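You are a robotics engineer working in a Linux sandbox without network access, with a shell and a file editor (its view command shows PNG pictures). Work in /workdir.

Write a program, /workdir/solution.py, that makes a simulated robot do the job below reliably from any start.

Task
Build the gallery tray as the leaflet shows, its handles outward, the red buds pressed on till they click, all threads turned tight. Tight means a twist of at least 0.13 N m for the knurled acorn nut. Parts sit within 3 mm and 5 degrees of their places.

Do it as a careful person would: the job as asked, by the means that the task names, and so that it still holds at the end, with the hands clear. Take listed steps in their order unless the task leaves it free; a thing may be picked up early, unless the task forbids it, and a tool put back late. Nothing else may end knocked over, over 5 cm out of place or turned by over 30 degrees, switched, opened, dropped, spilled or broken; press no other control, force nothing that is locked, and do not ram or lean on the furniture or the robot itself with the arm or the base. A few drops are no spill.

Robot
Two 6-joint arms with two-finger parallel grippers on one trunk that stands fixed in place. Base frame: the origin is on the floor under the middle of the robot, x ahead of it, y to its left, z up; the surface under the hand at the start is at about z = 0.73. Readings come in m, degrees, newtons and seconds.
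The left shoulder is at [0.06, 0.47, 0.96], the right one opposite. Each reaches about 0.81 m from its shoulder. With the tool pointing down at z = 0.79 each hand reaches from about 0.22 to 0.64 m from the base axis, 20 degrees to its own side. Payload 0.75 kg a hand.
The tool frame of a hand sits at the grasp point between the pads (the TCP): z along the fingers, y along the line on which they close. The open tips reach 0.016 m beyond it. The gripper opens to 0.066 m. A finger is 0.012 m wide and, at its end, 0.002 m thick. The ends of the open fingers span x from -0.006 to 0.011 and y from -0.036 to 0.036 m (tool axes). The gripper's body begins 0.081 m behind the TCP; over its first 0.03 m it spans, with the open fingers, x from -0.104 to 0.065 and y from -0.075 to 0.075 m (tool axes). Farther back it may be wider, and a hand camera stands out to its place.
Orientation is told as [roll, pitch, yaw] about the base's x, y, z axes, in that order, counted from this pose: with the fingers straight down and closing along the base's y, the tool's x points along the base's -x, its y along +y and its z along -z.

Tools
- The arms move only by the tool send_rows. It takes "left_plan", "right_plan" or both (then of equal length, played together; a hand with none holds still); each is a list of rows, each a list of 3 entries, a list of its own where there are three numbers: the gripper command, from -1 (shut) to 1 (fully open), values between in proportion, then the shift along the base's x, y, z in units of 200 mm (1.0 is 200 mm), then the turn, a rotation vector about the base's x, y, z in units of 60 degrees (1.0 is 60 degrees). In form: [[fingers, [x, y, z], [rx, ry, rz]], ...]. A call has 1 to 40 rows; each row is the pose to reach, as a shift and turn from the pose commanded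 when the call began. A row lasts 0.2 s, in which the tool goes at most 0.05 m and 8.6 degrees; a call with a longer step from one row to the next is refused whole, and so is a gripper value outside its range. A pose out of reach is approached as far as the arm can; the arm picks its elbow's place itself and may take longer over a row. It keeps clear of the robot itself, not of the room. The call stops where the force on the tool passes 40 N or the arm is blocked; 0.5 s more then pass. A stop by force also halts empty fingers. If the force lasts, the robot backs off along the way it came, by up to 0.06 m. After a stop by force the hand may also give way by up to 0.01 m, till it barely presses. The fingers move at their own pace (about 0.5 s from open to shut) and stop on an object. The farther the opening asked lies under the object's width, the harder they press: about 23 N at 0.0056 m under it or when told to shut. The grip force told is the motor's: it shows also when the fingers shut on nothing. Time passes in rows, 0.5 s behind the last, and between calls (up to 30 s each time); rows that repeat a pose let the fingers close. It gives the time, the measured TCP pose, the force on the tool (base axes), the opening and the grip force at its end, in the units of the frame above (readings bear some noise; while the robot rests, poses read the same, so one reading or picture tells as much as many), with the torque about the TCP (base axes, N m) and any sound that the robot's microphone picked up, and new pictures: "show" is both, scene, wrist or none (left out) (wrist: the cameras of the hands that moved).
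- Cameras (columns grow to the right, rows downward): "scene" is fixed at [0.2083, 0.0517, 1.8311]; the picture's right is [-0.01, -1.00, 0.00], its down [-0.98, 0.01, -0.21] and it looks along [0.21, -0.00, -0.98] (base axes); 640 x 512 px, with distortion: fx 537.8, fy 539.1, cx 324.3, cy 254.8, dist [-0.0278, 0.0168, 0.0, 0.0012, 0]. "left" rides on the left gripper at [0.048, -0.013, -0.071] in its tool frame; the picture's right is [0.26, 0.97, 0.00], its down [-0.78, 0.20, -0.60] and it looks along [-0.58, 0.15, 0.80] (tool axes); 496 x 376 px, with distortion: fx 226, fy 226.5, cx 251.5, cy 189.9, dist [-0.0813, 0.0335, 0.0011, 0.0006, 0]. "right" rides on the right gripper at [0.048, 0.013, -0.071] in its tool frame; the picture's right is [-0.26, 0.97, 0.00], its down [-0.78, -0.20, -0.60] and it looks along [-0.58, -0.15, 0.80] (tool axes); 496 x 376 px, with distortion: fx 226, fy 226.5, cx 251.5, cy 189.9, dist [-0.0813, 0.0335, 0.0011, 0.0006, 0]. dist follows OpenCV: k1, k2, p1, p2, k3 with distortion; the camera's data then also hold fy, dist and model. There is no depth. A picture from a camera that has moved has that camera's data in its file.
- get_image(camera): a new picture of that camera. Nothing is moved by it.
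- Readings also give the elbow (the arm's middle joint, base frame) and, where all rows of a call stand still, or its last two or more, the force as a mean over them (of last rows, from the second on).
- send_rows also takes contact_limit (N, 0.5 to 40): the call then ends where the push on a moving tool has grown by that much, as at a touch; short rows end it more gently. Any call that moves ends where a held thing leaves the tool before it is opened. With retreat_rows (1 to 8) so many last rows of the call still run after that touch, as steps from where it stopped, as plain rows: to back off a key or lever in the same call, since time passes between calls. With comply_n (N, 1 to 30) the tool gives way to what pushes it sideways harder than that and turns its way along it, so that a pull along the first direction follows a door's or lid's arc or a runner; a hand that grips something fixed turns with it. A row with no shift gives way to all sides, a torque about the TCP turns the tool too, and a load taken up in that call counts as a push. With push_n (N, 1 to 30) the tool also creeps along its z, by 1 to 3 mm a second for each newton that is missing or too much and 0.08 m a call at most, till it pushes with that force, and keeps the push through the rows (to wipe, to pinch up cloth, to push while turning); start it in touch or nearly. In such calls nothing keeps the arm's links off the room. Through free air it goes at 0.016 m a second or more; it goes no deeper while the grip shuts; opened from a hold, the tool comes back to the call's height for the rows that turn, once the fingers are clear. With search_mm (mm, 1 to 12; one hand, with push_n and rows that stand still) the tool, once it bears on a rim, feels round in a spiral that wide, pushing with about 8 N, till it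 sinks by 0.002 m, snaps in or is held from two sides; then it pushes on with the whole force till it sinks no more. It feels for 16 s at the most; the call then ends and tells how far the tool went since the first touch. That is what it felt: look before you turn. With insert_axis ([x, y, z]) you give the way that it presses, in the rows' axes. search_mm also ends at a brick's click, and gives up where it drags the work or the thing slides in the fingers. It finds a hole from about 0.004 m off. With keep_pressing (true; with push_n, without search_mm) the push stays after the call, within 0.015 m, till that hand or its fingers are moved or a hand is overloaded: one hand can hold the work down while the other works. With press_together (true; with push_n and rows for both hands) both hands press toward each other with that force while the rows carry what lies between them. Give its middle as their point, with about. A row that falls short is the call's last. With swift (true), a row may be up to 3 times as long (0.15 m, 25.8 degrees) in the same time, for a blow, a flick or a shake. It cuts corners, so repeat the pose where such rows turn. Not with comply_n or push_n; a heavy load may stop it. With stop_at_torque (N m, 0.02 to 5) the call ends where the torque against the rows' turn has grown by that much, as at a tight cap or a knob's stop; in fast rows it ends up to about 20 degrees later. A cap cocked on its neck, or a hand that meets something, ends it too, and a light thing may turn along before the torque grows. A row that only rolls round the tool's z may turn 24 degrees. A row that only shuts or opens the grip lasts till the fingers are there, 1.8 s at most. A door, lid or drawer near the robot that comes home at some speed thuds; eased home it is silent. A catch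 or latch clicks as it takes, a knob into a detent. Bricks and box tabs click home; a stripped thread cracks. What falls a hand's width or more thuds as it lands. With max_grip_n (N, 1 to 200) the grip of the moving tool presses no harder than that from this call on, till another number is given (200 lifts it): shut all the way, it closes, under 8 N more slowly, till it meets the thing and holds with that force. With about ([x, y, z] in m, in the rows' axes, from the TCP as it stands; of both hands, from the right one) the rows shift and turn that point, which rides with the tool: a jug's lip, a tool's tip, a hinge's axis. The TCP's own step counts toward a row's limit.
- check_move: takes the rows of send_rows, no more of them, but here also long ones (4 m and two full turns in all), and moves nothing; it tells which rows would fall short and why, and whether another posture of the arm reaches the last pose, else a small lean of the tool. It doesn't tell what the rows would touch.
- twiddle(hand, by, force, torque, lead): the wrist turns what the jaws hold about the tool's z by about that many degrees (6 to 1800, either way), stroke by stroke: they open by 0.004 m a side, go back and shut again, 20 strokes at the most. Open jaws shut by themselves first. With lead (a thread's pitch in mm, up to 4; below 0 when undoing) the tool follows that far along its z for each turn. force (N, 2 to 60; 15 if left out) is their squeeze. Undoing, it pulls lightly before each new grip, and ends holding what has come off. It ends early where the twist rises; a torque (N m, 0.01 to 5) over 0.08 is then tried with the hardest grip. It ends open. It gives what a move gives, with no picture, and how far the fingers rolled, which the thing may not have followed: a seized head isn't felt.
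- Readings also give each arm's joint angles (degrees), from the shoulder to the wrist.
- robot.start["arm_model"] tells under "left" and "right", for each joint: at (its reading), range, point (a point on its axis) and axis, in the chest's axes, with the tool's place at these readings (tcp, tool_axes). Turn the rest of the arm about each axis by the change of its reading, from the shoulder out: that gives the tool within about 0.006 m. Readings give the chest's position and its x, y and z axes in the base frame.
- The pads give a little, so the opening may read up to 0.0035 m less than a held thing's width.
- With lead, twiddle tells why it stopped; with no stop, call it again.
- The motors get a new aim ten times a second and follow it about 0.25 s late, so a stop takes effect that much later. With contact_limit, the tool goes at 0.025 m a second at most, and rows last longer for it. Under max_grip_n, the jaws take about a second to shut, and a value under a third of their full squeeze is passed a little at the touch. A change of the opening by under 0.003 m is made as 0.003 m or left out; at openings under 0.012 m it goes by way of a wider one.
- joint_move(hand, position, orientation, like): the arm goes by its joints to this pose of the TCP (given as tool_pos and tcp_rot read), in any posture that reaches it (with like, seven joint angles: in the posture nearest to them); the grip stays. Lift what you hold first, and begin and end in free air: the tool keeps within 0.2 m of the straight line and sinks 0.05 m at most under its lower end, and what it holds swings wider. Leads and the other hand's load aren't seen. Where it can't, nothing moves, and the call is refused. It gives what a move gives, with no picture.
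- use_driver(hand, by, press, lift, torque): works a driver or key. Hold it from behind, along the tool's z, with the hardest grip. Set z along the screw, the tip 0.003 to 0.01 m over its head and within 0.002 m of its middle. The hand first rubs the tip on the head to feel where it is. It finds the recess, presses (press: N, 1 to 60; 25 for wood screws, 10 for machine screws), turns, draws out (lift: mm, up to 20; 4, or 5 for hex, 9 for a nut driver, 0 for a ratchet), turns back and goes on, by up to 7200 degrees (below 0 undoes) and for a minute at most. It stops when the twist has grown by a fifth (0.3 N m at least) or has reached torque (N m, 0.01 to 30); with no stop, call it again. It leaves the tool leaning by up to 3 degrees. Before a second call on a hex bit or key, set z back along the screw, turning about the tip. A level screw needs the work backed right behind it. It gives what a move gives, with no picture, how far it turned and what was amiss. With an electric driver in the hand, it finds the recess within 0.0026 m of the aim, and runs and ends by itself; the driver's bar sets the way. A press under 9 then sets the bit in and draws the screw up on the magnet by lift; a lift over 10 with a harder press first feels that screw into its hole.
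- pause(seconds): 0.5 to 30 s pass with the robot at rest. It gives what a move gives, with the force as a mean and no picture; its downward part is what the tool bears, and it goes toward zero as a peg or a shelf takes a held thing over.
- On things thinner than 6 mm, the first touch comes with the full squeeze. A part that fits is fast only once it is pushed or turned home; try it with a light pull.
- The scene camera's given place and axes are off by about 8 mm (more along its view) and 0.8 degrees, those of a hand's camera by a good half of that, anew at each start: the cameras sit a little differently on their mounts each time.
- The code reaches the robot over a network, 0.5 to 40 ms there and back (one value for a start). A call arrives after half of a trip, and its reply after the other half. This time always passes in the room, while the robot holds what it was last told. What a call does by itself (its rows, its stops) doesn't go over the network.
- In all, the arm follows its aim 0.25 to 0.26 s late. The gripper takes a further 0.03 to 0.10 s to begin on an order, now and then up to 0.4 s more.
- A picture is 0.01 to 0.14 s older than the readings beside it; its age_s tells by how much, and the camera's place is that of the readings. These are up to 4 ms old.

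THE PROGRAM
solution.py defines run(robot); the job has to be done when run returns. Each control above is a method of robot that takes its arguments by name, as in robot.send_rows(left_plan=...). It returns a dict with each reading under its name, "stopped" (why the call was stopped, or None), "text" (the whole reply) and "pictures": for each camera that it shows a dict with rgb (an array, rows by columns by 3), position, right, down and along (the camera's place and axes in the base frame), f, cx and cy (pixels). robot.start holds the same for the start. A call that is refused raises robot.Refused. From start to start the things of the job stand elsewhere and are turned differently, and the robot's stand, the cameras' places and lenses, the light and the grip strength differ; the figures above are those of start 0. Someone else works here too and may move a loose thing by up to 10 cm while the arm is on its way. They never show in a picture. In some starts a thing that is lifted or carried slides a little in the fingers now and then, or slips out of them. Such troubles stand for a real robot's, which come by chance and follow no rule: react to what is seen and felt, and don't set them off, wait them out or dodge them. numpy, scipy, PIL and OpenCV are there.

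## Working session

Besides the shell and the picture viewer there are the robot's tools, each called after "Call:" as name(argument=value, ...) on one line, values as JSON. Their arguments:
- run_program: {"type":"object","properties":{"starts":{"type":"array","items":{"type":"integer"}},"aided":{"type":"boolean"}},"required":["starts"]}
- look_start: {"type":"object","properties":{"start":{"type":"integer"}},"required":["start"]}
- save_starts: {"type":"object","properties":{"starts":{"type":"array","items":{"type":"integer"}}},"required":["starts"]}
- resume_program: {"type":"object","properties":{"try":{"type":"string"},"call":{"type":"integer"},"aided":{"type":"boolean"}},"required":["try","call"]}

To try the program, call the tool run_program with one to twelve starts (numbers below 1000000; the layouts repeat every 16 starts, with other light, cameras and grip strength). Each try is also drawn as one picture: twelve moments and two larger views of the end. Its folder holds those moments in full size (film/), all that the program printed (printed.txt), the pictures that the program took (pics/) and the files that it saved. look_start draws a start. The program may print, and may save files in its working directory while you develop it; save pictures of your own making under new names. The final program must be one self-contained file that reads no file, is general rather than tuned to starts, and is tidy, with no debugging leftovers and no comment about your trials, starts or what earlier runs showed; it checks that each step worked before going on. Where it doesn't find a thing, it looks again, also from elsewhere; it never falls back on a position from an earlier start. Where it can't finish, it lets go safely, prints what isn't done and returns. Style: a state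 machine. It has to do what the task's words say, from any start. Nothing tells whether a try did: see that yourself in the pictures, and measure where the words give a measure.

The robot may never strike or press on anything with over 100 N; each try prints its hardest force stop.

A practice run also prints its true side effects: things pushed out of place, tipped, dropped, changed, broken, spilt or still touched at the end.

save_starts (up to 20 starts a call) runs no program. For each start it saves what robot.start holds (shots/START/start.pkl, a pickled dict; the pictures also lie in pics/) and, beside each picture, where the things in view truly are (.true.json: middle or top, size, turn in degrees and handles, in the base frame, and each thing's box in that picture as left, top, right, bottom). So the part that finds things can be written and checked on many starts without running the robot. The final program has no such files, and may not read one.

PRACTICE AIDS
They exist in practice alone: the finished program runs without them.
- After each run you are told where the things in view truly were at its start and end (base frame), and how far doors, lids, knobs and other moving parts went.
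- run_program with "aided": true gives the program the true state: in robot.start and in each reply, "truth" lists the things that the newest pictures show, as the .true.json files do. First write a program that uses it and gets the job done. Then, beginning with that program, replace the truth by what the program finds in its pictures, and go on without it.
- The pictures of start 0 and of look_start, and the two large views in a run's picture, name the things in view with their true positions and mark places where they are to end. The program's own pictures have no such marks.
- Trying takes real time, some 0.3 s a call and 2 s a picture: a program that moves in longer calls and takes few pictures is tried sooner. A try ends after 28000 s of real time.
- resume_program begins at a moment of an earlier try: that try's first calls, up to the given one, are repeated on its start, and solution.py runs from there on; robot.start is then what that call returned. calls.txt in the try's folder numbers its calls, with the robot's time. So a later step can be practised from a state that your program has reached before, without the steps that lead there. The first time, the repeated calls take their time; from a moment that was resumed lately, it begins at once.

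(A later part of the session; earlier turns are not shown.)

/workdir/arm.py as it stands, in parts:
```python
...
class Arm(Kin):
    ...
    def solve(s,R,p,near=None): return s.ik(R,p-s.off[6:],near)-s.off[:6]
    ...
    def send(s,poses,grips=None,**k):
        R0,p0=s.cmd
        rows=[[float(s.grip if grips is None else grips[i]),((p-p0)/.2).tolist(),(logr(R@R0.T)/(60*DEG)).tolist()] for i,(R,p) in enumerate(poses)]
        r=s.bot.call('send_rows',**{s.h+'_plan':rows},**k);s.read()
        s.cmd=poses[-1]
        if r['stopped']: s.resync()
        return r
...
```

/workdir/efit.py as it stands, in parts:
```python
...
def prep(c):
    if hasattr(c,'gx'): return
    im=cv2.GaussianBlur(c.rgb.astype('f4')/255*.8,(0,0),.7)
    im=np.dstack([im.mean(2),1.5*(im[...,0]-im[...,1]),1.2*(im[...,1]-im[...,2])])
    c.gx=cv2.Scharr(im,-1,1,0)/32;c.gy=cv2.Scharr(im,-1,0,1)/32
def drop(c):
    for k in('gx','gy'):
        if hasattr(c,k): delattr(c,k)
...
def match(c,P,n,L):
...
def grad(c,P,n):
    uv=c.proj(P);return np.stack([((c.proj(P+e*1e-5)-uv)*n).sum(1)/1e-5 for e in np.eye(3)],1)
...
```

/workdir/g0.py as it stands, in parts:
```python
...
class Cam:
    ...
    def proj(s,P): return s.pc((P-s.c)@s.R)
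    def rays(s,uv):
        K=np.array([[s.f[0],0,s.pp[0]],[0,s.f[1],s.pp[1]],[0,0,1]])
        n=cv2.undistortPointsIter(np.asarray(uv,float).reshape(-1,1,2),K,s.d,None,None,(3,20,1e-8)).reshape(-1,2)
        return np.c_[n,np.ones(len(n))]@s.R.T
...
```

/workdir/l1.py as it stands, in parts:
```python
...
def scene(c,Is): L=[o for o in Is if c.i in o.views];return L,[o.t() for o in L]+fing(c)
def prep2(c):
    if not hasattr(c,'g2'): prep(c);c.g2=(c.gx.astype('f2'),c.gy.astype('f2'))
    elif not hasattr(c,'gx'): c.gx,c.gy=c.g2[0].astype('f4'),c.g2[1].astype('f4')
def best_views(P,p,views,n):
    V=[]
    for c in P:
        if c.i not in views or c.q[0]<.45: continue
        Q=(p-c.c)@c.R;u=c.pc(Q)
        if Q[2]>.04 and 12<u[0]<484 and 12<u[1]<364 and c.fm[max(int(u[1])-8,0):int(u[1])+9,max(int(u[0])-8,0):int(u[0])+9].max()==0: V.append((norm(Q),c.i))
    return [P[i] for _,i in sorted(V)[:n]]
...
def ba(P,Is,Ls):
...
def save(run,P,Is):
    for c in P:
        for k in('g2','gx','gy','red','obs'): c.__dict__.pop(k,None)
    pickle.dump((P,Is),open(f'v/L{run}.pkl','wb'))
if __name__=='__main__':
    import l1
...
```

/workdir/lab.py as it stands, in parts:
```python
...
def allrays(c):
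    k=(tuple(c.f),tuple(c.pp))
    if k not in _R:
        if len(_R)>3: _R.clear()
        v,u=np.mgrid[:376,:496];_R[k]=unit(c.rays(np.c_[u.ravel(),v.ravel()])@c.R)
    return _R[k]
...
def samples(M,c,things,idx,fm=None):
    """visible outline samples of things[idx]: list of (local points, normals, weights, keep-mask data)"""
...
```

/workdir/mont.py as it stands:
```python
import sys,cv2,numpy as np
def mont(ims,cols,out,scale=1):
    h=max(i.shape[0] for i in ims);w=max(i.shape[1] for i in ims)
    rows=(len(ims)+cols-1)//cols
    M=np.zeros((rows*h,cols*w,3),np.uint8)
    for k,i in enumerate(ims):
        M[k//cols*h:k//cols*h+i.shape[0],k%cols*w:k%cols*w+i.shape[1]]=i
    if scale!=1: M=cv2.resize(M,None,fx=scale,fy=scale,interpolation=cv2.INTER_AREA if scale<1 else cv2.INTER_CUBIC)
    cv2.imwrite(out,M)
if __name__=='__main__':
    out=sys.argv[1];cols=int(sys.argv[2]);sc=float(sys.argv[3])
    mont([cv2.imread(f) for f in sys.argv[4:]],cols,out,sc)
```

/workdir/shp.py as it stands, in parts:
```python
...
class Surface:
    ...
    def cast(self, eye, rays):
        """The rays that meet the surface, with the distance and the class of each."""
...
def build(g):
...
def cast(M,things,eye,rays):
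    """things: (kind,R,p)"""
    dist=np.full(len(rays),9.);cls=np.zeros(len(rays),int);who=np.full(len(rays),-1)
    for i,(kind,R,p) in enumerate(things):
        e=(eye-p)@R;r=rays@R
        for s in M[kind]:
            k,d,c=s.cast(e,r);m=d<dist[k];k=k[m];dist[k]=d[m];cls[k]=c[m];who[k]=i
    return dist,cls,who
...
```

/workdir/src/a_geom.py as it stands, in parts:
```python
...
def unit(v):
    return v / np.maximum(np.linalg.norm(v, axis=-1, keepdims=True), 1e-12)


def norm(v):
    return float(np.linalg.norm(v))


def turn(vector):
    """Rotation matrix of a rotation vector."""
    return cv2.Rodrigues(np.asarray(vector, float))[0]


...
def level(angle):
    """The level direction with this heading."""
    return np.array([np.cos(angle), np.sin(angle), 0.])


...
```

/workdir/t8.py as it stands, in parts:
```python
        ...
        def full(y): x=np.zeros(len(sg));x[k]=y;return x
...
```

```bash
cd /workdir; R=$(ls v/00*.pkl | sed 's/v\///;s/.pkl//'); export OMP_NUM_THREADS=1; (python l1.py $(echo "$R" | head -8) > v/a.txt 2>&1 &  python l1.py $(echo "$R" | tail -n +9) > v/b.txt 2>&1; wait); cat v/a.txt v/b.txt | grep -v '^   '
cat > l2.py <<'E'
from l1 import *
import l1,shp,mont
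keys={'handle':['ha','hb','hz','hh']+[k for k in G if k[0]=='l'],'baluster':[k for k in G if k[:2]=='b_'],'rosette':['o_R','o_z','o_h'],'nut':[k for k in G if k[:2]=='n_'],'bud':[k for k in G if k[:2]=='u_'],
 'frame':['fa','fb','fr','fia','fib','fir','fz0','fz1','st_r','st_R','st_t','ms_r','ms_z','ftr'],'plate':['pa','pb','pr','pw','pz','ph','pt'],'rail':['ra','rb','rr','ria','rib','rir','rh','rz'],'mat':['ma','mb']}
def pts(M,kind,K,k):
    return np.concatenate([s.points[m] for s,m in zip(M[kind],K)])[k]
def mk(g,ref):
    old=np.ceil;seq=iter(ref) if ref else None;rec=[]
    def ce(x): v=next(seq) if seq else old(x);rec.append(v);return v
    np.ceil=ce;M=build(g);np.ceil=old;return M,rec
for it,L in enumerate(eval(sys.argv[1])):
    M,rec=mk(G,None);l1.M=M;Md={q:mk({**G,q:G[q]+.01},rec)[0] for ks in keys.values() for q in ks};A={k:np.eye(len(v))*30. for k,v in keys.items()};b={k:np.zeros(len(v)) for k,v in keys.items()}
    for f in sorted(glob.glob('v/L00*.pkl'))[it%3::3]:
        P,Is=pickle.load(open(f,'rb'));ba(P,Is,(L,));acc={}
        for c in P:
            if c.q[0]<.5: continue
            prep2(c);Ob,T=scene(c,Is)
            for i,Pl,nn,k,K in samples(M,c,T,range(len(Ob)),c.fm):
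                o=Ob[i]
                if len(Pl)<3 or norm(o.p-c.c)>(.2 if o.kind in('baluster','rosette','nut','bud') else .3): continue
                Pw=Pl@o.R.T+o.p;off,w=match(c,Pw,nn,L);w=w/(1+(off/(.35*L))**2);g=grad(c,Pw,nn)
                J=np.c_[np.array([(((pts(Md[q],o.kind,K,k)-Pl)@o.R.T)*g).sum(1)/.01 for q in keys[o.kind]]).T,g,np.cross(Pw-o.p,g)];e=acc.setdefault(o,[0,0]);e[0]+=J.T@(J*w[:,None]);e[1]+=J.T@(w*off)
            drop(c)
        for o,(H,g) in acc.items():
            n=len(keys[o.kind]);Ci=np.linalg.inv(H[n:,n:]+np.diag([4e6,4e6,1e8,1e4,1e4,1e4]));A[o.kind]+=H[:n,:n]-H[:n,n:]@Ci@H[n:,:n];b[o.kind]+=g[:n]-H[:n,n:]@Ci@g[n:]
        save(f[3:-4],P,Is)
    for k,ks in keys.items():
        x=np.linalg.solve(A[k],b[k])
        for q,d in zip(ks,x): G[q]=round(G[q]+float(np.clip(d*1.5,-1,1)),2)
    pickle.dump(G,open('v/G.pkl','wb'))
print(G)
E
OMP_NUM_THREADS=2 python l2.py '(3,3,3,2.5,2.5,2.5,2,2,2)'
```

```text
unseen nut [ 0.288 -0.021  0.739]
unseen nut [ 0.345 -0.357  0.749]
unseen bud [ 0.372 -0.001  0.748]
003_start0 19 3.6748056411743164 [0.33 0.41 0.68 0.74]
004_start16 21 10.674145460128784 [0.44 0.61 0.73 0.79]
004_start17 20 10.38464093208313 [0.43 0.61 0.69 0.76]
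004_start18 20 9.112232208251953 [0.57 0.72 0.78 0.82]
unseen nut [ 0.433 -0.133  0.749]
unseen nut [ 0.363 -0.354  0.749]
004_start19 22 10.783153772354126 [0.56 0.65 0.75 0.8 ]
005_start20 20 11.34398365020752 [0.38 0.55 0.67 0.73]
005_start21 20 9.481146335601807 [0.55 0.67 0.73 0.78]
unseen bud [0.272 0.106 0.738]
005_start22 24 11.68883991241455 [0.36 0.48 0.61 0.75]
005_start23 22 12.188397884368896 [0.56 0.69 0.75 0.82]
005_start24 20 10.798009395599365 [0.35 0.57 0.67 0.77]
005_start25 26 12.550013303756714 [0.4  0.61 0.71 0.78]
unseen nut [ 0.407 -0.246  0.749]
unseen nut [ 0.412 -0.247  0.749]
005_start26 23 10.290236949920654 [0.46 0.66 0.74 0.8 ]
005_start27 21 11.471628427505493 [0.52 0.67 0.73 0.78]
unseen nut [0.363 0.078 0.749]
005_start28 24 10.812137603759766 [0.43 0.58 0.69 0.75]
005_start29 21 9.561839580535889 [0.51 0.68 0.76 0.79]
005_start30 20 9.304605484008789 [0.47 0.6  0.69 0.77]
005_start31 20 10.77643632888794 [0.43 0.55 0.65 0.71]
{'sx': 112.0, 'sy': 45.0, 'my': 72.0, 'fa': 120.28, 'fb': 80.31, 'fr': 12.32, 'fia': 103.78, 'fib': 63.75, 'fir': 5.84, 'fz0': 14.48, 'fz1': 21.91, 'ftx': 109.0, 'fty': 69.0, 'ftr': 9.44, 'st_r': 2.69, 'st_R': 2.93, 'st_z': 66.5, 'st_t': 78.3, 'ms_r': 2.6, 'ms_z': 75.59, 'pa': 132.6, 'pb': 92.45, 'pr': 4.87, 'pw': 2.06, 'pz': 3.31, 'ph': 3.53, 'pt': 13.73, 'ra': 124.85, 'rb': 79.12, 'rr': 10.47, 'ria': 104.41, 'rib': 64.52, 'rir': 5.05, 'rh': 3.42, 'rz': 7.55, 'ha': 9.63, 'hb': 55.07, 'hr': 8.0, 'hz': 7.23, 'hh': 2.97, 'lx0': 2.15, 'lx1': 16.28, 'lx2': 26.88, 'lx3': 32.07, 'lx4': 34.58, 'ly0': 26.92, 'ly1': 25.74, 'ly2': 19.23, 'ly3': 11.29, 'lz0': 6.61, 'lz1': 15.39, 'lz2': 23.15, 'lz3': 26.07, 'lz4': 27.5, 'lr0': 2.91, 'lr1': 3.39, 'lr2': 3.01, 'lr3': 3.61, 'lr4': 4.46, 'b_R': 8.58, 'b_f': 0.02, 'b_nr': 5.67, 'b_nz':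 5.19, 'b_r1': 7.64, 'b_r2': 7.89, 'b_h': 3.91, 'o_R': 11.61, 'o_z': 8.0, 'o_h': 3.92, 'n_r': 9.09, 'n_z': 14.17, 'n_dr': 7.0, 'n_d1': 5.62, 'n_d2': 3.59, 'n_t': 24.11, 'n_h': 3.99, 'u_r0': 7.29, 'u_r1': 7.85, 'u_r2': 7.82, 'u_r3': 6.45, 'u_r4': 3.54, 'u_z': 20.23, 'u_h': 3.97, 'ma': 435.41, 'mb': 160.29}
```

```bash
cd /workdir
cat > l3.py <<'E'
from l1 import *
import mont
rng=np.random.default_rng(int(sys.argv[1]));C={}
for f in sorted(glob.glob('v/L00*.pkl')):
    P,Is=pickle.load(open(f,'rb'))
    for kind in('baluster','nut','bud','rosette','handle','plate'):
        L=[o for o in Is if o.kind==kind]
        if not L: continue
        o=L[rng.integers(len(L))];ce=o.p+o.R[:,2]*.01+(o.R@[.125,.085,0] if kind=='plate' else 0);V=best_views(P,ce,o.views,1)
        if not V: continue
        c=V[0];u=c.proj(ce);r=226/((ce-c.c)@c.R[:,2])*(.06 if kind=='handle' else .024);s=90/r
        v,w=np.mgrid[:180,:180];uv=np.stack([u[0]+(w-90)/s,u[1]+(v-90)/s],-1).astype('f4');im=cv2.remap(c.rgb,uv,None,cv2.INTER_CUBIC)
        Lb=cast(M,scene(c,Is)[1],c.c,unit(c.rays(uv.reshape(-1,2))))[1].reshape(180,180);e=np.zeros(Lb.shape,bool);e[1:]|=Lb[1:]!=Lb[:-1];e[:,1:]|=Lb[:,1:]!=Lb[:,:-1];im[e]=im[e]//2+np.array([0,127,127],'u1');C.setdefault(kind,[]).append((norm(ce-c.c),im[...,::-1]))
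mont.mont([e[1] for k in C for e in sorted(C[k],key=lambda e:e[0])[:8]],8,'v/m.png')
E
python - <<'E'
import pickle
G=pickle.load(open('/workdir/v/G.pkl','rb'));G.update(b_f=2.5,pz=2.5,rz=8.,hz=8.,pt=14.,fz1=22.,st_t=78.,fa=120.2,fb=80.2,fia=103.8,fib=63.8,lr2=3.5,lr3=3.9,o_R=11.8);pickle.dump(G,open('/workdir/v/G.pkl','wb'))
E
python l3.py 0
```

```text
(no output)
```

View /workdir/v/m.png

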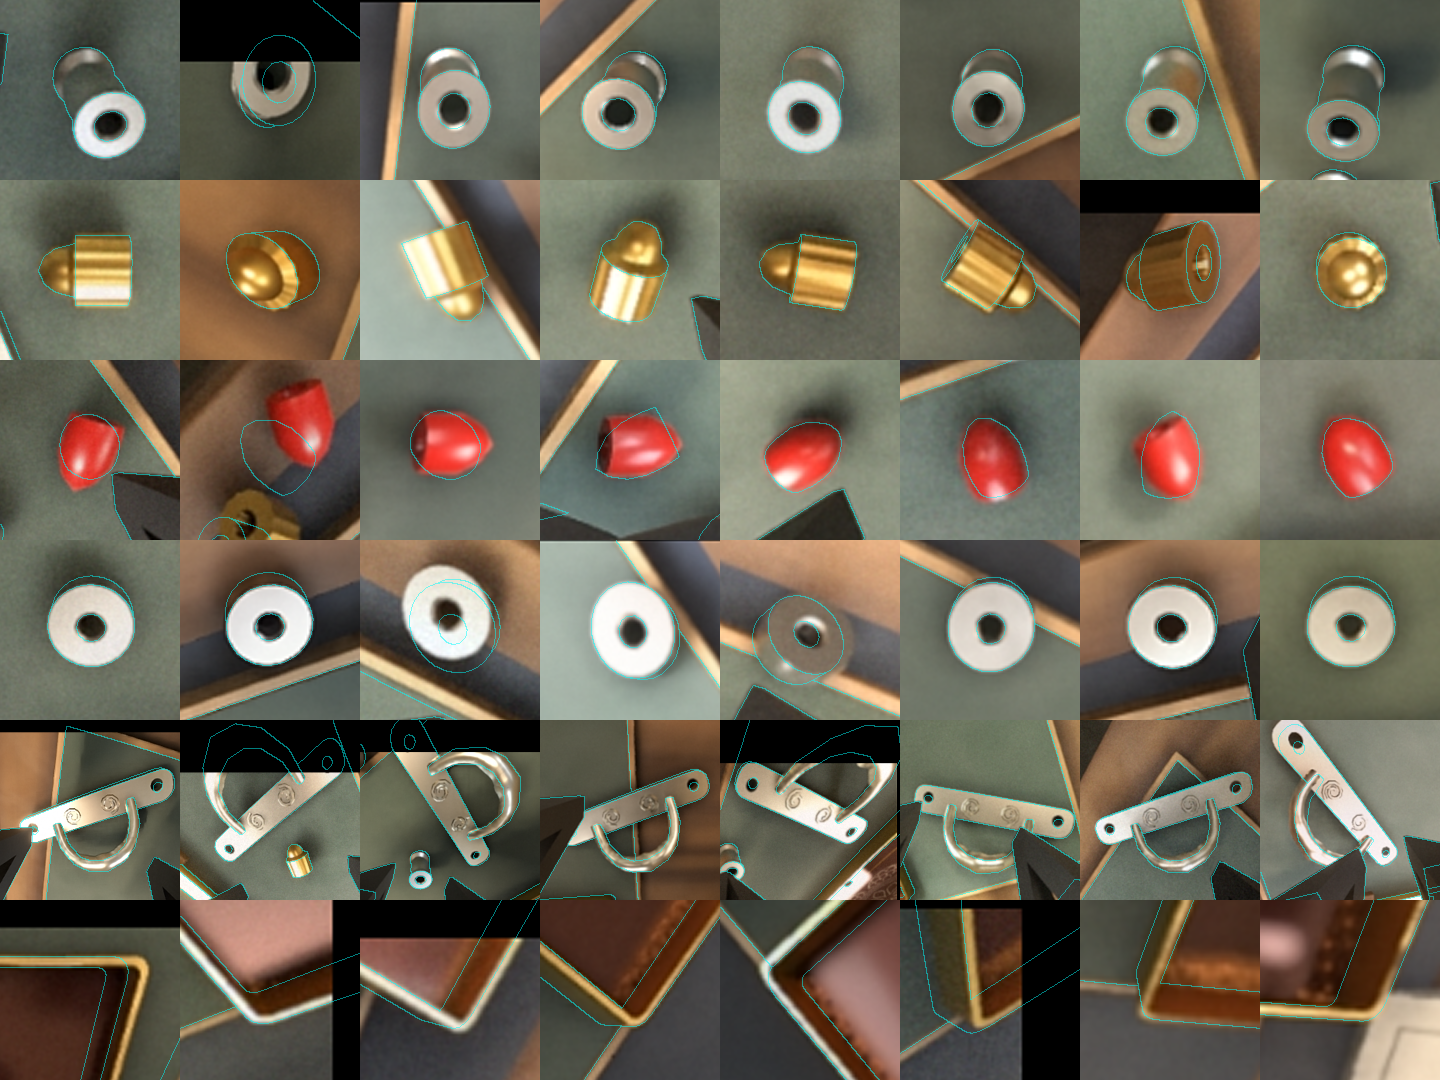

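```bash
cd /workdir; cat > l4.py <<'E'
from l1 import *
from scipy.optimize import minimize
def red(c):
    g=c.rgb.astype('f4')+8;return (g[...,0]>1.55*g[...,1])&(g[...,0]>60)&(abs(g[...,1]-g[...,2])<.16*g[...,1]+3)
def fixbud(P,o):
    ce=o.p+o.R[:,2]*.01;V=[c for c in best_views(P,ce,o.views,12) if c.q[0]>.55][:8];D=[]
    for c in V:
        u=c.proj(ce);r=226/((ce-c.c)@c.R[:,2])*.022;v,w=np.mgrid[-1:1:30j,-1:1:30j];uv=np.stack([u[0]+w*r,u[1]+v*r],-1).astype('f4')
        m=cv2.remap(cv2.morphologyEx(red(c).astype('u1'),cv2.MORPH_CLOSE,np.ones((5,5))).astype('f4'),uv,None,cv2.INTER_LINEAR).ravel()
        if m.mean()>.04: D.append((c.c,unit(c.rays(uv.reshape(-1,2))),m))
    if not D: return 0
    def pose(x,t): R=turn(level(x[2])*t);return R,np.r_[ce[:2]+x[:2]*.01,ce[2]+x[3]*.01]-R[:,2]*.01
    def cost(x,t):
        T=[('bud',*pose(x,t))];s=0
        for e,r,m in D: a=cast(M,T,e,r)[2]>=0;s+=(a*m).sum()/np.maximum(a,m).sum()
        return -s/len(D)+x[3]**2*.5
    x0=minimize(lambda x:cost(np.r_[x,0,0],.8),[0,0],method='Nelder-Mead',options=dict(initial_simplex=[[0,0],[.3,0],[0,.3]],maxfev=25)).x
    C=sorted([(cost(np.r_[x0,a,0],t),a,t) for a,t in [(a*DEG,90*DEG) for a in range(0,360,20)]+[(0,0)]])[:3];best=(0,)
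    for _,a,t in C:
        x=np.r_[x0,a,0];r=minimize(lambda x:cost(x[:4],x[4]),np.r_[x,t],method='Nelder-Mead',options=dict(initial_simplex=np.r_[x,t]+np.r_[np.zeros((1,5)),np.diag([.1,.1,.2,.05,.1])],maxfev=90))
        if r.fun<best[0]: best=(r.fun,r.x)
    o.R,o.p=pose(best[1][:4],best[1][4]);o.R0,o.p0=o.R.copy(),o.p.copy();print('   bud',round(best[0],2),round(best[1][4]/DEG),round(ce[2]+best[1][3]*.01,4),len(D));return -best[0]
def finish(M,c,T,nb,bad=()):
    """label with ignore regions; T includes fingers at the end; nb = number of non-finger things"""
    r=allrays(c)@c.R.T;d,L,W=[a.reshape(376,496) for a in cast(M,T,c.c,r)];L=L.astype('u1');tip=(L==FINGER)&(((c.c+r.reshape(376,496,3)*d[...,None]-T[-1][2])@T[-1][1][:,2])>-.012)
    near=cv2.dilate(tip.astype('u1'),np.ones((13,13)))>0;rear=cv2.dilate(((L==FINGER)&~tip).astype('u1'),np.ones((9,9)))>0
    held=(d<.125)&(L!=FINGER)&(W>=0)
    for i in bad:
        m=(W==i).astype('u1')
        if T[i][0] in('mat','plate','frame','rail'): m=cv2.morphologyEx(m,cv2.MORPH_GRADIENT,np.ones((3,3)))
        L[(cv2.dilate(m,np.ones((15,15)))>0)&(L!=FINGER)]=255
    L[(c.fm==1)&(~near|rear)&(L!=FINGER)]=255;L[(c.fm==2)&(~near|rear)&~held]=FINGER;L[(c.fm==2)&(~near|rear)&held]=255
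    L[(L==FINGER)&(c.rgb.max(2)>120)&(cv2.erode((L==FINGER).astype('u1'),np.ones((5,5)))>0)&(c.rgb.max(2).astype(int)-c.rgb.min(2)>40)]=255
    return L,W
def tight(M,c,T,idx,sp=.0006,sr=.004):
    prep(c);T=list(T);q={}
    for Lw in(2.5,1.5):
        for i,Pl,n,k,K in samples(M,c,T,idx,c.fm):
            kind,R,p=T[i]
            if len(Pl)<4: continue
            Pw=Pl@R.T+p;off,w=match(c,Pw,n,Lw);q[i]=(((w>0)&(abs(off)<.9)).mean(),len(w));w=w/(1+(off/(.35*Lw))**2);g=grad(c,Pw,n);J=np.c_[g,np.cross(Pw-p,g)]
            x=np.linalg.solve(J.T@(J*w[:,None])*.5+np.diag(np.r_[[1/sp]*3,[1/(sr if kind in('mat','frame','plate','rail') else .03)]*3]**2),J.T@(w*off)*.5);T[i]=(kind,turn(x[3:])@R,p+x[:3])
    drop(c);return T,q
def store(name,c,L):
    os.makedirs('ds',exist_ok=True);np.save(f'ds/{name}.npy',np.dstack([c.rgb,L]))
if __name__=='__main__':
  for f in sys.argv[1:]:
    P,Is=pickle.load(open(f,'rb'));run=f[3:-4]
    for o in Is:
        o.bad=False
        if o.kind=='bud': o.bad=fixbud(P,o)<.72;o.sr=.02
    ba(P,Is,(2,1.5));save(run,P,Is);n=0
    for c in P:
        if c.q[0]<.45 or c.q[1]<50: continue
        Ob,T=scene(c,Is);T,q=tight(M,c,T,range(len(Ob)))
        bad=[i for i,o in enumerate(Ob) if o.bad or q.get(i,(1,0))[0]<{'mat':.3,'plate':.3,'frame':.4,'baluster':.42}.get(o.kind,.5)]
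        L,W=finish(M,c,T,len(Ob),bad);r=cv2.erode((red(c)&(c.rgb[...,0]>2*c.rgb[...,1].astype(int))&((L==MAT)|(L==OTHER))).astype('u1'),np.ones((3,3)));L[(cv2.dilate(r,np.ones((9,9)))>0)&(L!=FINGER)&(L!=BUD_SIDE)]=255
        store(f'{run}_{c.i}',c,L);n+=1
    print(run,n,flush=True)
E
python - <<'E'
import pickle
G=pickle.load(open('/workdir/v/G.pkl','rb'));G.update(hh=3.5,u_r0=7.4,u_r1=7.9,u_r2=7.6,u_r3=6.1,u_r4=2.9,u_z=20.2,u_h=3.6);pickle.dump(G,open('/workdir/v/G.pkl','wb'))
E
R=$(ls v/L00*.pkl); export OMP_NUM_THREADS=1; (python l4.py $(echo "$R" | head -8) > v/a.txt 2>&1 &  python l4.py $(echo "$R" | tail -n +9) > v/b.txt 2>&1; wait); cat v/a.txt v/b.txt | tr '\n' ';' | sed 's/   bud//g'
cat > train.py <<'E'
import os;os.environ['OMP_NUM_THREADS']=os.environ['OPENBLAS_NUM_THREADS']='1'
import numpy as np,cv2,glob,pickle,sys,time,scipy.sparse as sp,multiprocessing as mp
from numpy.lib.stride_tricks import as_strided
cv2.setNumThreads(0);NC=23;S=160;CH=(24,40,56,72);DN=(1,1,1,3);UPN=(1,2,2)
def cols(x,k,st):
    pad=(k-st)//2
    if pad: x=np.pad(x,((pad,pad),(pad,pad),(0,0)))
    h,w,c=x.shape;h=(h-k)//st+1;w=(w-k)//st+1;s=x.strides
    return as_strided(x,(h,w,k,k*c),(s[0]*st,s[1]*st,s[0],s[2])).reshape(h*w,-1),h,w
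def shapes():
    L=[(4,3,CH[0])]
    for l,c in enumerate(CH): L+=[(2,CH[l-1],c)]*(l>0)+[(3,c,c)]*DN[l]
    for l in(2,1,0): L+=[(1,CH[l+1],CH[l])]+[(3,CH[l],CH[l])]*UPN[l]
    return L+[(1,CH[0],32),(1,32,NC)]
SH=shapes()
def net(Wt,img,loss=None):
    it=iter(range(len(SH)));G=[None]*len(SH);tape=[]
    def conv(x,relu=True):
        i=next(it);k,ci,co=SH[i];W=Wt[i];st=2 if k%2==0 else 1;C,h,w=cols(np.maximum(x,0) if relu else x,k,st);y=C@W[:-1];y+=W[-1]
        def back(d):
            d2=d.reshape(-1,co);G[i]=np.vstack([C.T@d2,np.ones(len(d2),'f4')@d2])
            if not relu: return
            if k==3: e=(cols(d,3,1)[0]@W[:-1].reshape(9,ci,co)[::-1].transpose(0,2,1).reshape(-1,ci)).reshape(x.shape)
            else: e=(d2@W[:-1].T).reshape(h,w,k,k*ci).transpose(0,2,1,3).reshape(x.shape)
            e*=x>0;return e
        if loss: tape.append(back)
        return y.reshape(h,w,co)
    x=conv(img,False);sk=[]
    for l in range(4):
        if l: x=conv(x)
        for _ in range(DN[l]): x=x+conv(x)
        sk.append(x)
    for l in(2,1,0):
        x=conv(x).repeat(2,0).repeat(2,1)+sk[l]
        for _ in range(UPN[l]): x=x+conv(x)
    y=conv(conv(x))
    if not loss: return y
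    val,d=loss(y);d=tape.pop()(d);d=tape.pop()(d);ds=[]
    for l in(0,1,2):
        for _ in range(UPN[l]): d=d+tape.pop()(d)
        ds.append(d);d=tape.pop()(d[::2,::2]+d[1::2,::2]+d[::2,1::2]+d[1::2,1::2])
    for l in(3,2,1,0):
        if l<3: d=d+ds[l]
        for _ in range(DN[l]): d=d+tape.pop()(d)
        d=tape.pop()(d)
    return val,G
def infer(Wt,rgb): return net(Wt,np.pad(rgb,((0,8),(0,0),(0,0)),'edge').astype('f4')/64-1.7)[:188]
GROUPS=[(13,14),(15,16),(17,18,19),(20,21),(10,11,12)]
def index(files):
    C=[[] for g in GROUPS]
    for f in files:
        a=np.load(f);L=a[...,3]
        for g,out in zip(GROUPS,C):
            m=np.isin(L,g);m|=(L==22)&(cv2.dilate(m.astype('u1'),np.ones((15,15)))>0);n,cc,st,_=cv2.connectedComponentsWithStats(m.astype('u1'))
            for i in range(1,n):
                x,y,w,h,ar=st[i]
                if ar<330 or x<3 or y<3 or x+w>493 or y+h>373: continue
                mm=(cc[y-3:y+h+3,x-3:x+w+3]==i).astype('u1');p=a[y-3:y+h+3,x-3:x+w+3]
                if np.isin(p[...,3][cv2.dilate(mm,np.ones((5,5)))>mm],(0,2)).mean()>.97: out.append((p.copy(),mm))
    return C
def crop(rng,files,cut):
    a=np.load(files[rng.integers(len(files))]);L=a[...,3].copy();im=a[...,:3].copy();u=rng.random()
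    pick=(L>12)&(L<22) if u<.45 else (L==5) if u<.55 else (L>2)&(L<255)&(L!=6) if u<.85 else L<255
    k=np.flatnonzero(pick[::2,::2]);k=k[rng.integers(len(k))] if len(k) else rng.integers(188*248);c=np.array([k%248,k//248])*2.+rng.uniform(-50,50,2)
    z=np.exp(rng.uniform(-.3,.5)) if rng.random()<.6 else 1.;c=np.clip(c,60/z,[496-60/z,376-60/z])
    if rng.random()<PASTE:
        for _ in range(rng.integers(1,5)):
            C=cut[rng.choice(5,p=[.3,.2,.22,.18,.1])];p,m=C[rng.integers(len(C))];s=np.exp(rng.uniform(-.2,.45));A=cv2.getRotationMatrix2D((m.shape[1]/2,m.shape[0]/2),rng.uniform(0,360),s);r=int(max(m.shape)*s*.72)+1
            at=(c+rng.uniform(-65,65,2)/z).astype(int);x0,y0=np.clip(at-r,0,[495,375]);x1,y1=np.clip(at+r,[x0+1,y0+1],[496,376]);A[:,2]+=at-[x0,y0]-np.array(m.shape[::-1])/2;sz=(x1-x0,y1-y0)
            al=cv2.warpAffine(m.astype('f4'),A,sz);sl=np.s_[y0:y1,x0:x1]
            if rng.random()<.6: al*=(L[sl]!=1)&(L[sl]!=255)
            near=cv2.distanceTransformWithLabels(1-m,2,3,labelType=cv2.DIST_LABEL_PIXEL)[1];pl=p[...,3][m>0][near-1];L[sl]=np.where(al>.5,cv2.warpAffine(pl,A,sz,flags=0,borderMode=1),L[sl])
            al=cv2.GaussianBlur(al,(0,0),rng.uniform(.4,.8))[...,None];im[sl]=im[sl]*(1-al)+np.minimum(cv2.warpAffine(p[...,:3].copy(),A,sz,flags=2,borderMode=1)*rng.uniform(.7,1.15),255)*al
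    A=cv2.getRotationMatrix2D(tuple(c),rng.uniform(0,360) if rng.random()<.5 else rng.normal()*8,z);A[:,2]+=S/2-.5-c
    if rng.random()<.5: A[0]*=-1;A[0,2]+=S-1
    x=cv2.warpAffine(im,A,(S,S),flags=cv2.INTER_CUBIC,borderMode=cv2.BORDER_REPLICATE).astype('f4')/255
    if rng.random()<.3: x=cv2.GaussianBlur(x,(0,0),rng.uniform(.4,1.))
    g=x@np.full((3,1),1/3,'f4');x=g+(x-g)*np.float32(np.exp(rng.normal()*.13));x=cv2.pow(np.maximum(x,0),float(np.exp(rng.normal()*.12)))*np.exp(rng.normal()*.18+rng.normal(size=3)*.05).astype('f4')
    x+=rng.standard_normal((S,S,3),'f4')*np.float32(rng.random()**2*.025);x=np.clip(x,0,1)*np.float32(255/64)-np.float32(1.7)
    r=int(S*.72/z);x0,y0=np.maximum(c.astype(int)-r,0);Ls=L[y0:int(c[1])+r,x0:int(c[0])+r];K=np.ones((7,7),'u1');Lp=np.where((Ls==255),0,Ls).astype('u1');hi=cv2.dilate(Lp,K)
    w=(1+(hi!=cv2.erode(Lp,K))*(3+4*(hi>2))+3*((hi>9)|(hi==5)))*(Ls!=255);k=np.flatnonzero(rng.random(w.shape,'f4')<w*(.035*z*z))
    uv=np.c_[k%w.shape[1]+x0,k//w.shape[1]+y0]@A[:,:2].T+A[:,2];q=(uv-.5)/2;ok=((q>=0)&(q<S/2-1)).all(1);q=q[ok];t=Ls.ravel()[k[ok]];i=q.astype(int);f=(q-i).astype('f4');n=len(t);b=i[:,1]*(S//2)+i[:,0]
    B=sp.csr_matrix((np.c_[(1-f[:,0])*(1-f[:,1]),f[:,0]*(1-f[:,1]),(1-f[:,0])*f[:,1],f[:,0]*f[:,1]].ravel(),np.c_[b,b+1,b+S//2,b+S//2+1].ravel(),np.arange(n+1)*4),(n,(S//2)**2))
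    def loss(y):
        l=B@y.reshape(-1,NC);l-=l.max(1,keepdims=True);p=np.exp(np.maximum(l,-30));p/=p.sum(1,keepdims=True);pt=p[np.arange(n),t].copy();p[np.arange(n),t]-=1
        p*=(pt/(pt+ROB))[:,None]/2500;return np.array([-np.log(pt+1e-3).sum(),n,(pt>.5).sum()]),np.ascontiguousarray(B.T@p).reshape(y.shape)
    return x,loss
def ns(G):
    X=G/(np.linalg.norm(G)+1e-9);T=X.shape[0]>X.shape[1];X=X.T if T else X
    for _ in range(5): A=X@X.T;X=3.4445*X+(-4.775*A+2.0315*A@A)@X
    return X.T if T else X
def grads(rng,W,files,cut,n):
    tot=0;Gs=None
    for _ in range(n):
        x,loss=crop(rng,files,cut);v,G=net(W,x,loss);tot=tot+v;Gs=G if Gs is None else [a+b for a,b in zip(Gs,G)]
    return tot,Gs
def worker(conn,files,cut,n):
    global ROB
    rng=np.random.default_rng()
    while True: W,ROB=conn.recv();conn.send(grads(rng,W,files,cut,n))
if __name__=='__main__':
    out,mins,lr,procs,PASTE=sys.argv[1],float(sys.argv[2]),float(sys.argv[3]),int(sys.argv[4]),float(sys.argv[5]);rng=np.random.default_rng();files=sorted(glob.glob('ds/*.npy'));cut=index(files[::1+len(files)//1500]);print(len(files),[len(c) for c in cut],flush=True)
    W=pickle.load(open(sys.argv[6],'rb')) if len(sys.argv)>6 else [np.vstack([rng.normal(size=(k*k*a,b))*(.7 if k==3 else 1.2)/np.sqrt(k*k*a),np.zeros(b)]).astype('f4') for k,a,b in SH];N=12//procs;conn=None;warm=len(sys.argv)>6
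    if procs>1: conn,c2=mp.Pipe();mp.Process(target=worker,args=(c2,files,cut,N),daemon=True).start()
    m=[0*w for w in W];v=[0*w+1e-12 for w in W];t0=time.time();step=0;acc=0;last=0
    while (f:=(time.time()-t0)/60/mins)<1:
        step+=1;ROB=np.float32(.004 if f>.15 or warm else 1e-20)
        if conn: conn.send((W,ROB))
        tot,G=grads(rng,W,files,cut,N)
        if conn: t2,G2=conn.recv();tot=tot+t2;G=[a+b for a,b in zip(G,G2)]
        acc=acc+tot;e=lr*min(step/50,1,(1-f)/.7+.01);gn=np.sqrt(sum((g*g).sum() for g in G));avg=gn if step==1 else .98*avg+.02*min(gn,2*avg);sc=min(1,1.5*avg/gn)
        for i,(w,g) in enumerate(zip(W,G)):
            g=g*np.float32(sc);m[i]=.9*m[i]+.1*g;v[i]=.99*v[i]+.01*g*g;u=m[i]/(np.sqrt(v[i]/(1-.99**step))+1e-9)*.4
            if i<len(W)-1: u[:-1]=ns(.9*m[i][:-1]+.1*g[:-1])
            w*=np.float32(1-e*.01);w-=np.float32(e)*u
        if f>last+.05: last=f;print(step,round(f,2),(acc[[0,2]]/acc[1]).round(4),flush=True);acc=0;pickle.dump(W,open(out,'wb'))
    pickle.dump(W,open(out,'wb'));print('done',step)
E
ls ds | wc -l; nohup python train.py v/w1.pkl 25 .012 2 .6 > v/tr1.txt 2>&1 &
sleep 120; cat v/tr1.txt
```

```text
 -0.79 99 0.7469 4; -0.74 111 0.7514 2;003_start0 16; -0.75 123 0.748 8; -0.74 94 0.7474 8;004_start16 54; -0.82 85 0.7492 8; -0.71 99 0.7521 8;004_start17 56; -0.8 93 0.7486 8; -0.67 100 0.7378 8;004_start18 56; -0.81 81 0.7515 8; -0.76 103 0.7477 8;004_start19 56; -0.74 83 0.7489 8; -0.83 86 0.7493 8;005_start20 56; -0.75 89 0.7493 8; -0.77 86 0.7386 6;005_start21 49; -0.8 105 0.7489 8; -0.71 96 0.7391 1;005_start22 52; -0.8 92 0.7489 8; -0.68 111 0.7374 8;005_start23 62; -0.8 94 0.7487 8; -0.92 91 0.7473 8;005_start24 56; -0.82 117 0.7484 2; -0.79 89 0.7488 8; -0.82 94 0.7497 8; -0.76 75 0.7502 8; -0.84 88 0.7495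 8;005_start25 57; -0.79 103 0.7479 8; -0.82 93 0.7483 8;005_start26 55; -0.88 89 0.7487 8; -0.86 91 0.7482 8;005_start27 59; -0.82 94 0.7481 8; -0.8 84 0.75 8;005_start28 56; -0.73 100 0.7491 7; -0.57 109 0.748 6;005_start29 53; -0.86 94 0.749 7; -0.71 74 0.7395 8;005_start30 49; -0.55 90 0.7498 6; -0.71 104 0.7478 8;005_start31 54;896
896 [574, 298, 359, 60, 114]
372 0.05 [1.5084 0.3813]
```

```bash
cd /workdir; cat v/tr1.txt
python - <<'E'
import pickle,numpy as np
np.set_printoptions(linewidth=200,suppress=True,precision=2)
O=pickle.load(open('v/off.pkl','rb'))
import arm
for h in('left','right'):
    X=np.array([v[0] for k,v in O.items() if k[1]==h])*np.r_[[57.3]*6,[1e3]*3];print(h,X.mean(0),X.std(0));print(np.corrcoef(X.T))
    Hh=np.array([v[1][1] for k,v in O.items() if k[1]==h])*1e3;print(Hh.mean(0),Hh.std(0))
E
```

```text
896 [574, 298, 359, 60, 114]
372 0.05 [1.5084 0.3813]
734 0.1 [0.9992 0.5673]
1091 0.15 [0.8734 0.6267]
left [ 0.36 -0.06  0.08 -1.15 -0.91  0.14 -2.16 -0.85  0.6 ] [0.82 0.25 0.43 2.67 1.35 2.46 3.71 1.96 1.22]
[[ 1.    0.68 -0.49 -0.98  0.13 -0.33 -0.1  -0.9  -0.17]
 [ 0.68  1.   -0.83 -0.74  0.5  -0.56  0.14 -0.64 -0.14]
 [-0.49 -0.83  1.    0.56 -0.6   0.6  -0.11  0.44  0.51]
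 [-0.98 -0.74  0.56  1.   -0.16  0.33  0.12  0.94  0.17]
 [ 0.13  0.5  -0.6  -0.16  1.   -0.36  0.86  0.03 -0.58]
 [-0.33 -0.56  0.6   0.33 -0.36  1.   -0.08  0.17  0.13]
 [-0.1   0.14 -0.11  0.12  0.86 -0.08  1.    0.29 -0.38]
 [-0.9  -0.64  0.44  0.94  0.03  0.17  0.29  1.    0.04]
 [-0.17 -0.14  0.51  0.17 -0.58  0.13 -0.38  0.04  1.  ]]
[ 47.76 -13.54 -69.54] [3.03 2.51 3.83]
right [-0.08 -0.14 -0.04  0.51  0.74  0.99  2.98 -0.34 -0.41] [0.58 0.3  0.42 1.79 1.33 2.03 3.11 1.17 1.5 ]
[[ 1.    0.6  -0.08 -0.97 -0.18  0.21 -0.2   0.59  0.51]
 [ 0.6   1.   -0.61 -0.72  0.39  0.26  0.2   0.29  0.33]
 [-0.08 -0.61  1.    0.24 -0.73 -0.48 -0.31 -0.14  0.5 ]
 [-0.97 -0.72  0.24  1.    0.06 -0.26  0.16 -0.66 -0.44]
 [-0.18  0.39 -0.73  0.06  1.    0.06  0.86 -0.19 -0.41]
 [ 0.21  0.26 -0.48 -0.26  0.06  1.   -0.24  0.16 -0.24]
 [-0.2   0.2  -0.31  0.16  0.86 -0.24  1.   -0.36 -0.11]
 [ 0.59  0.29 -0.14 -0.66 -0.19  0.16 -0.36  1.    0.16]
 [ 0.51  0.33  0.5  -0.44 -0.41 -0.24 -0.11  0.16  1.  ]]
[ 48.34  14.07 -72.54] [3.22 2.76 3.53]
```

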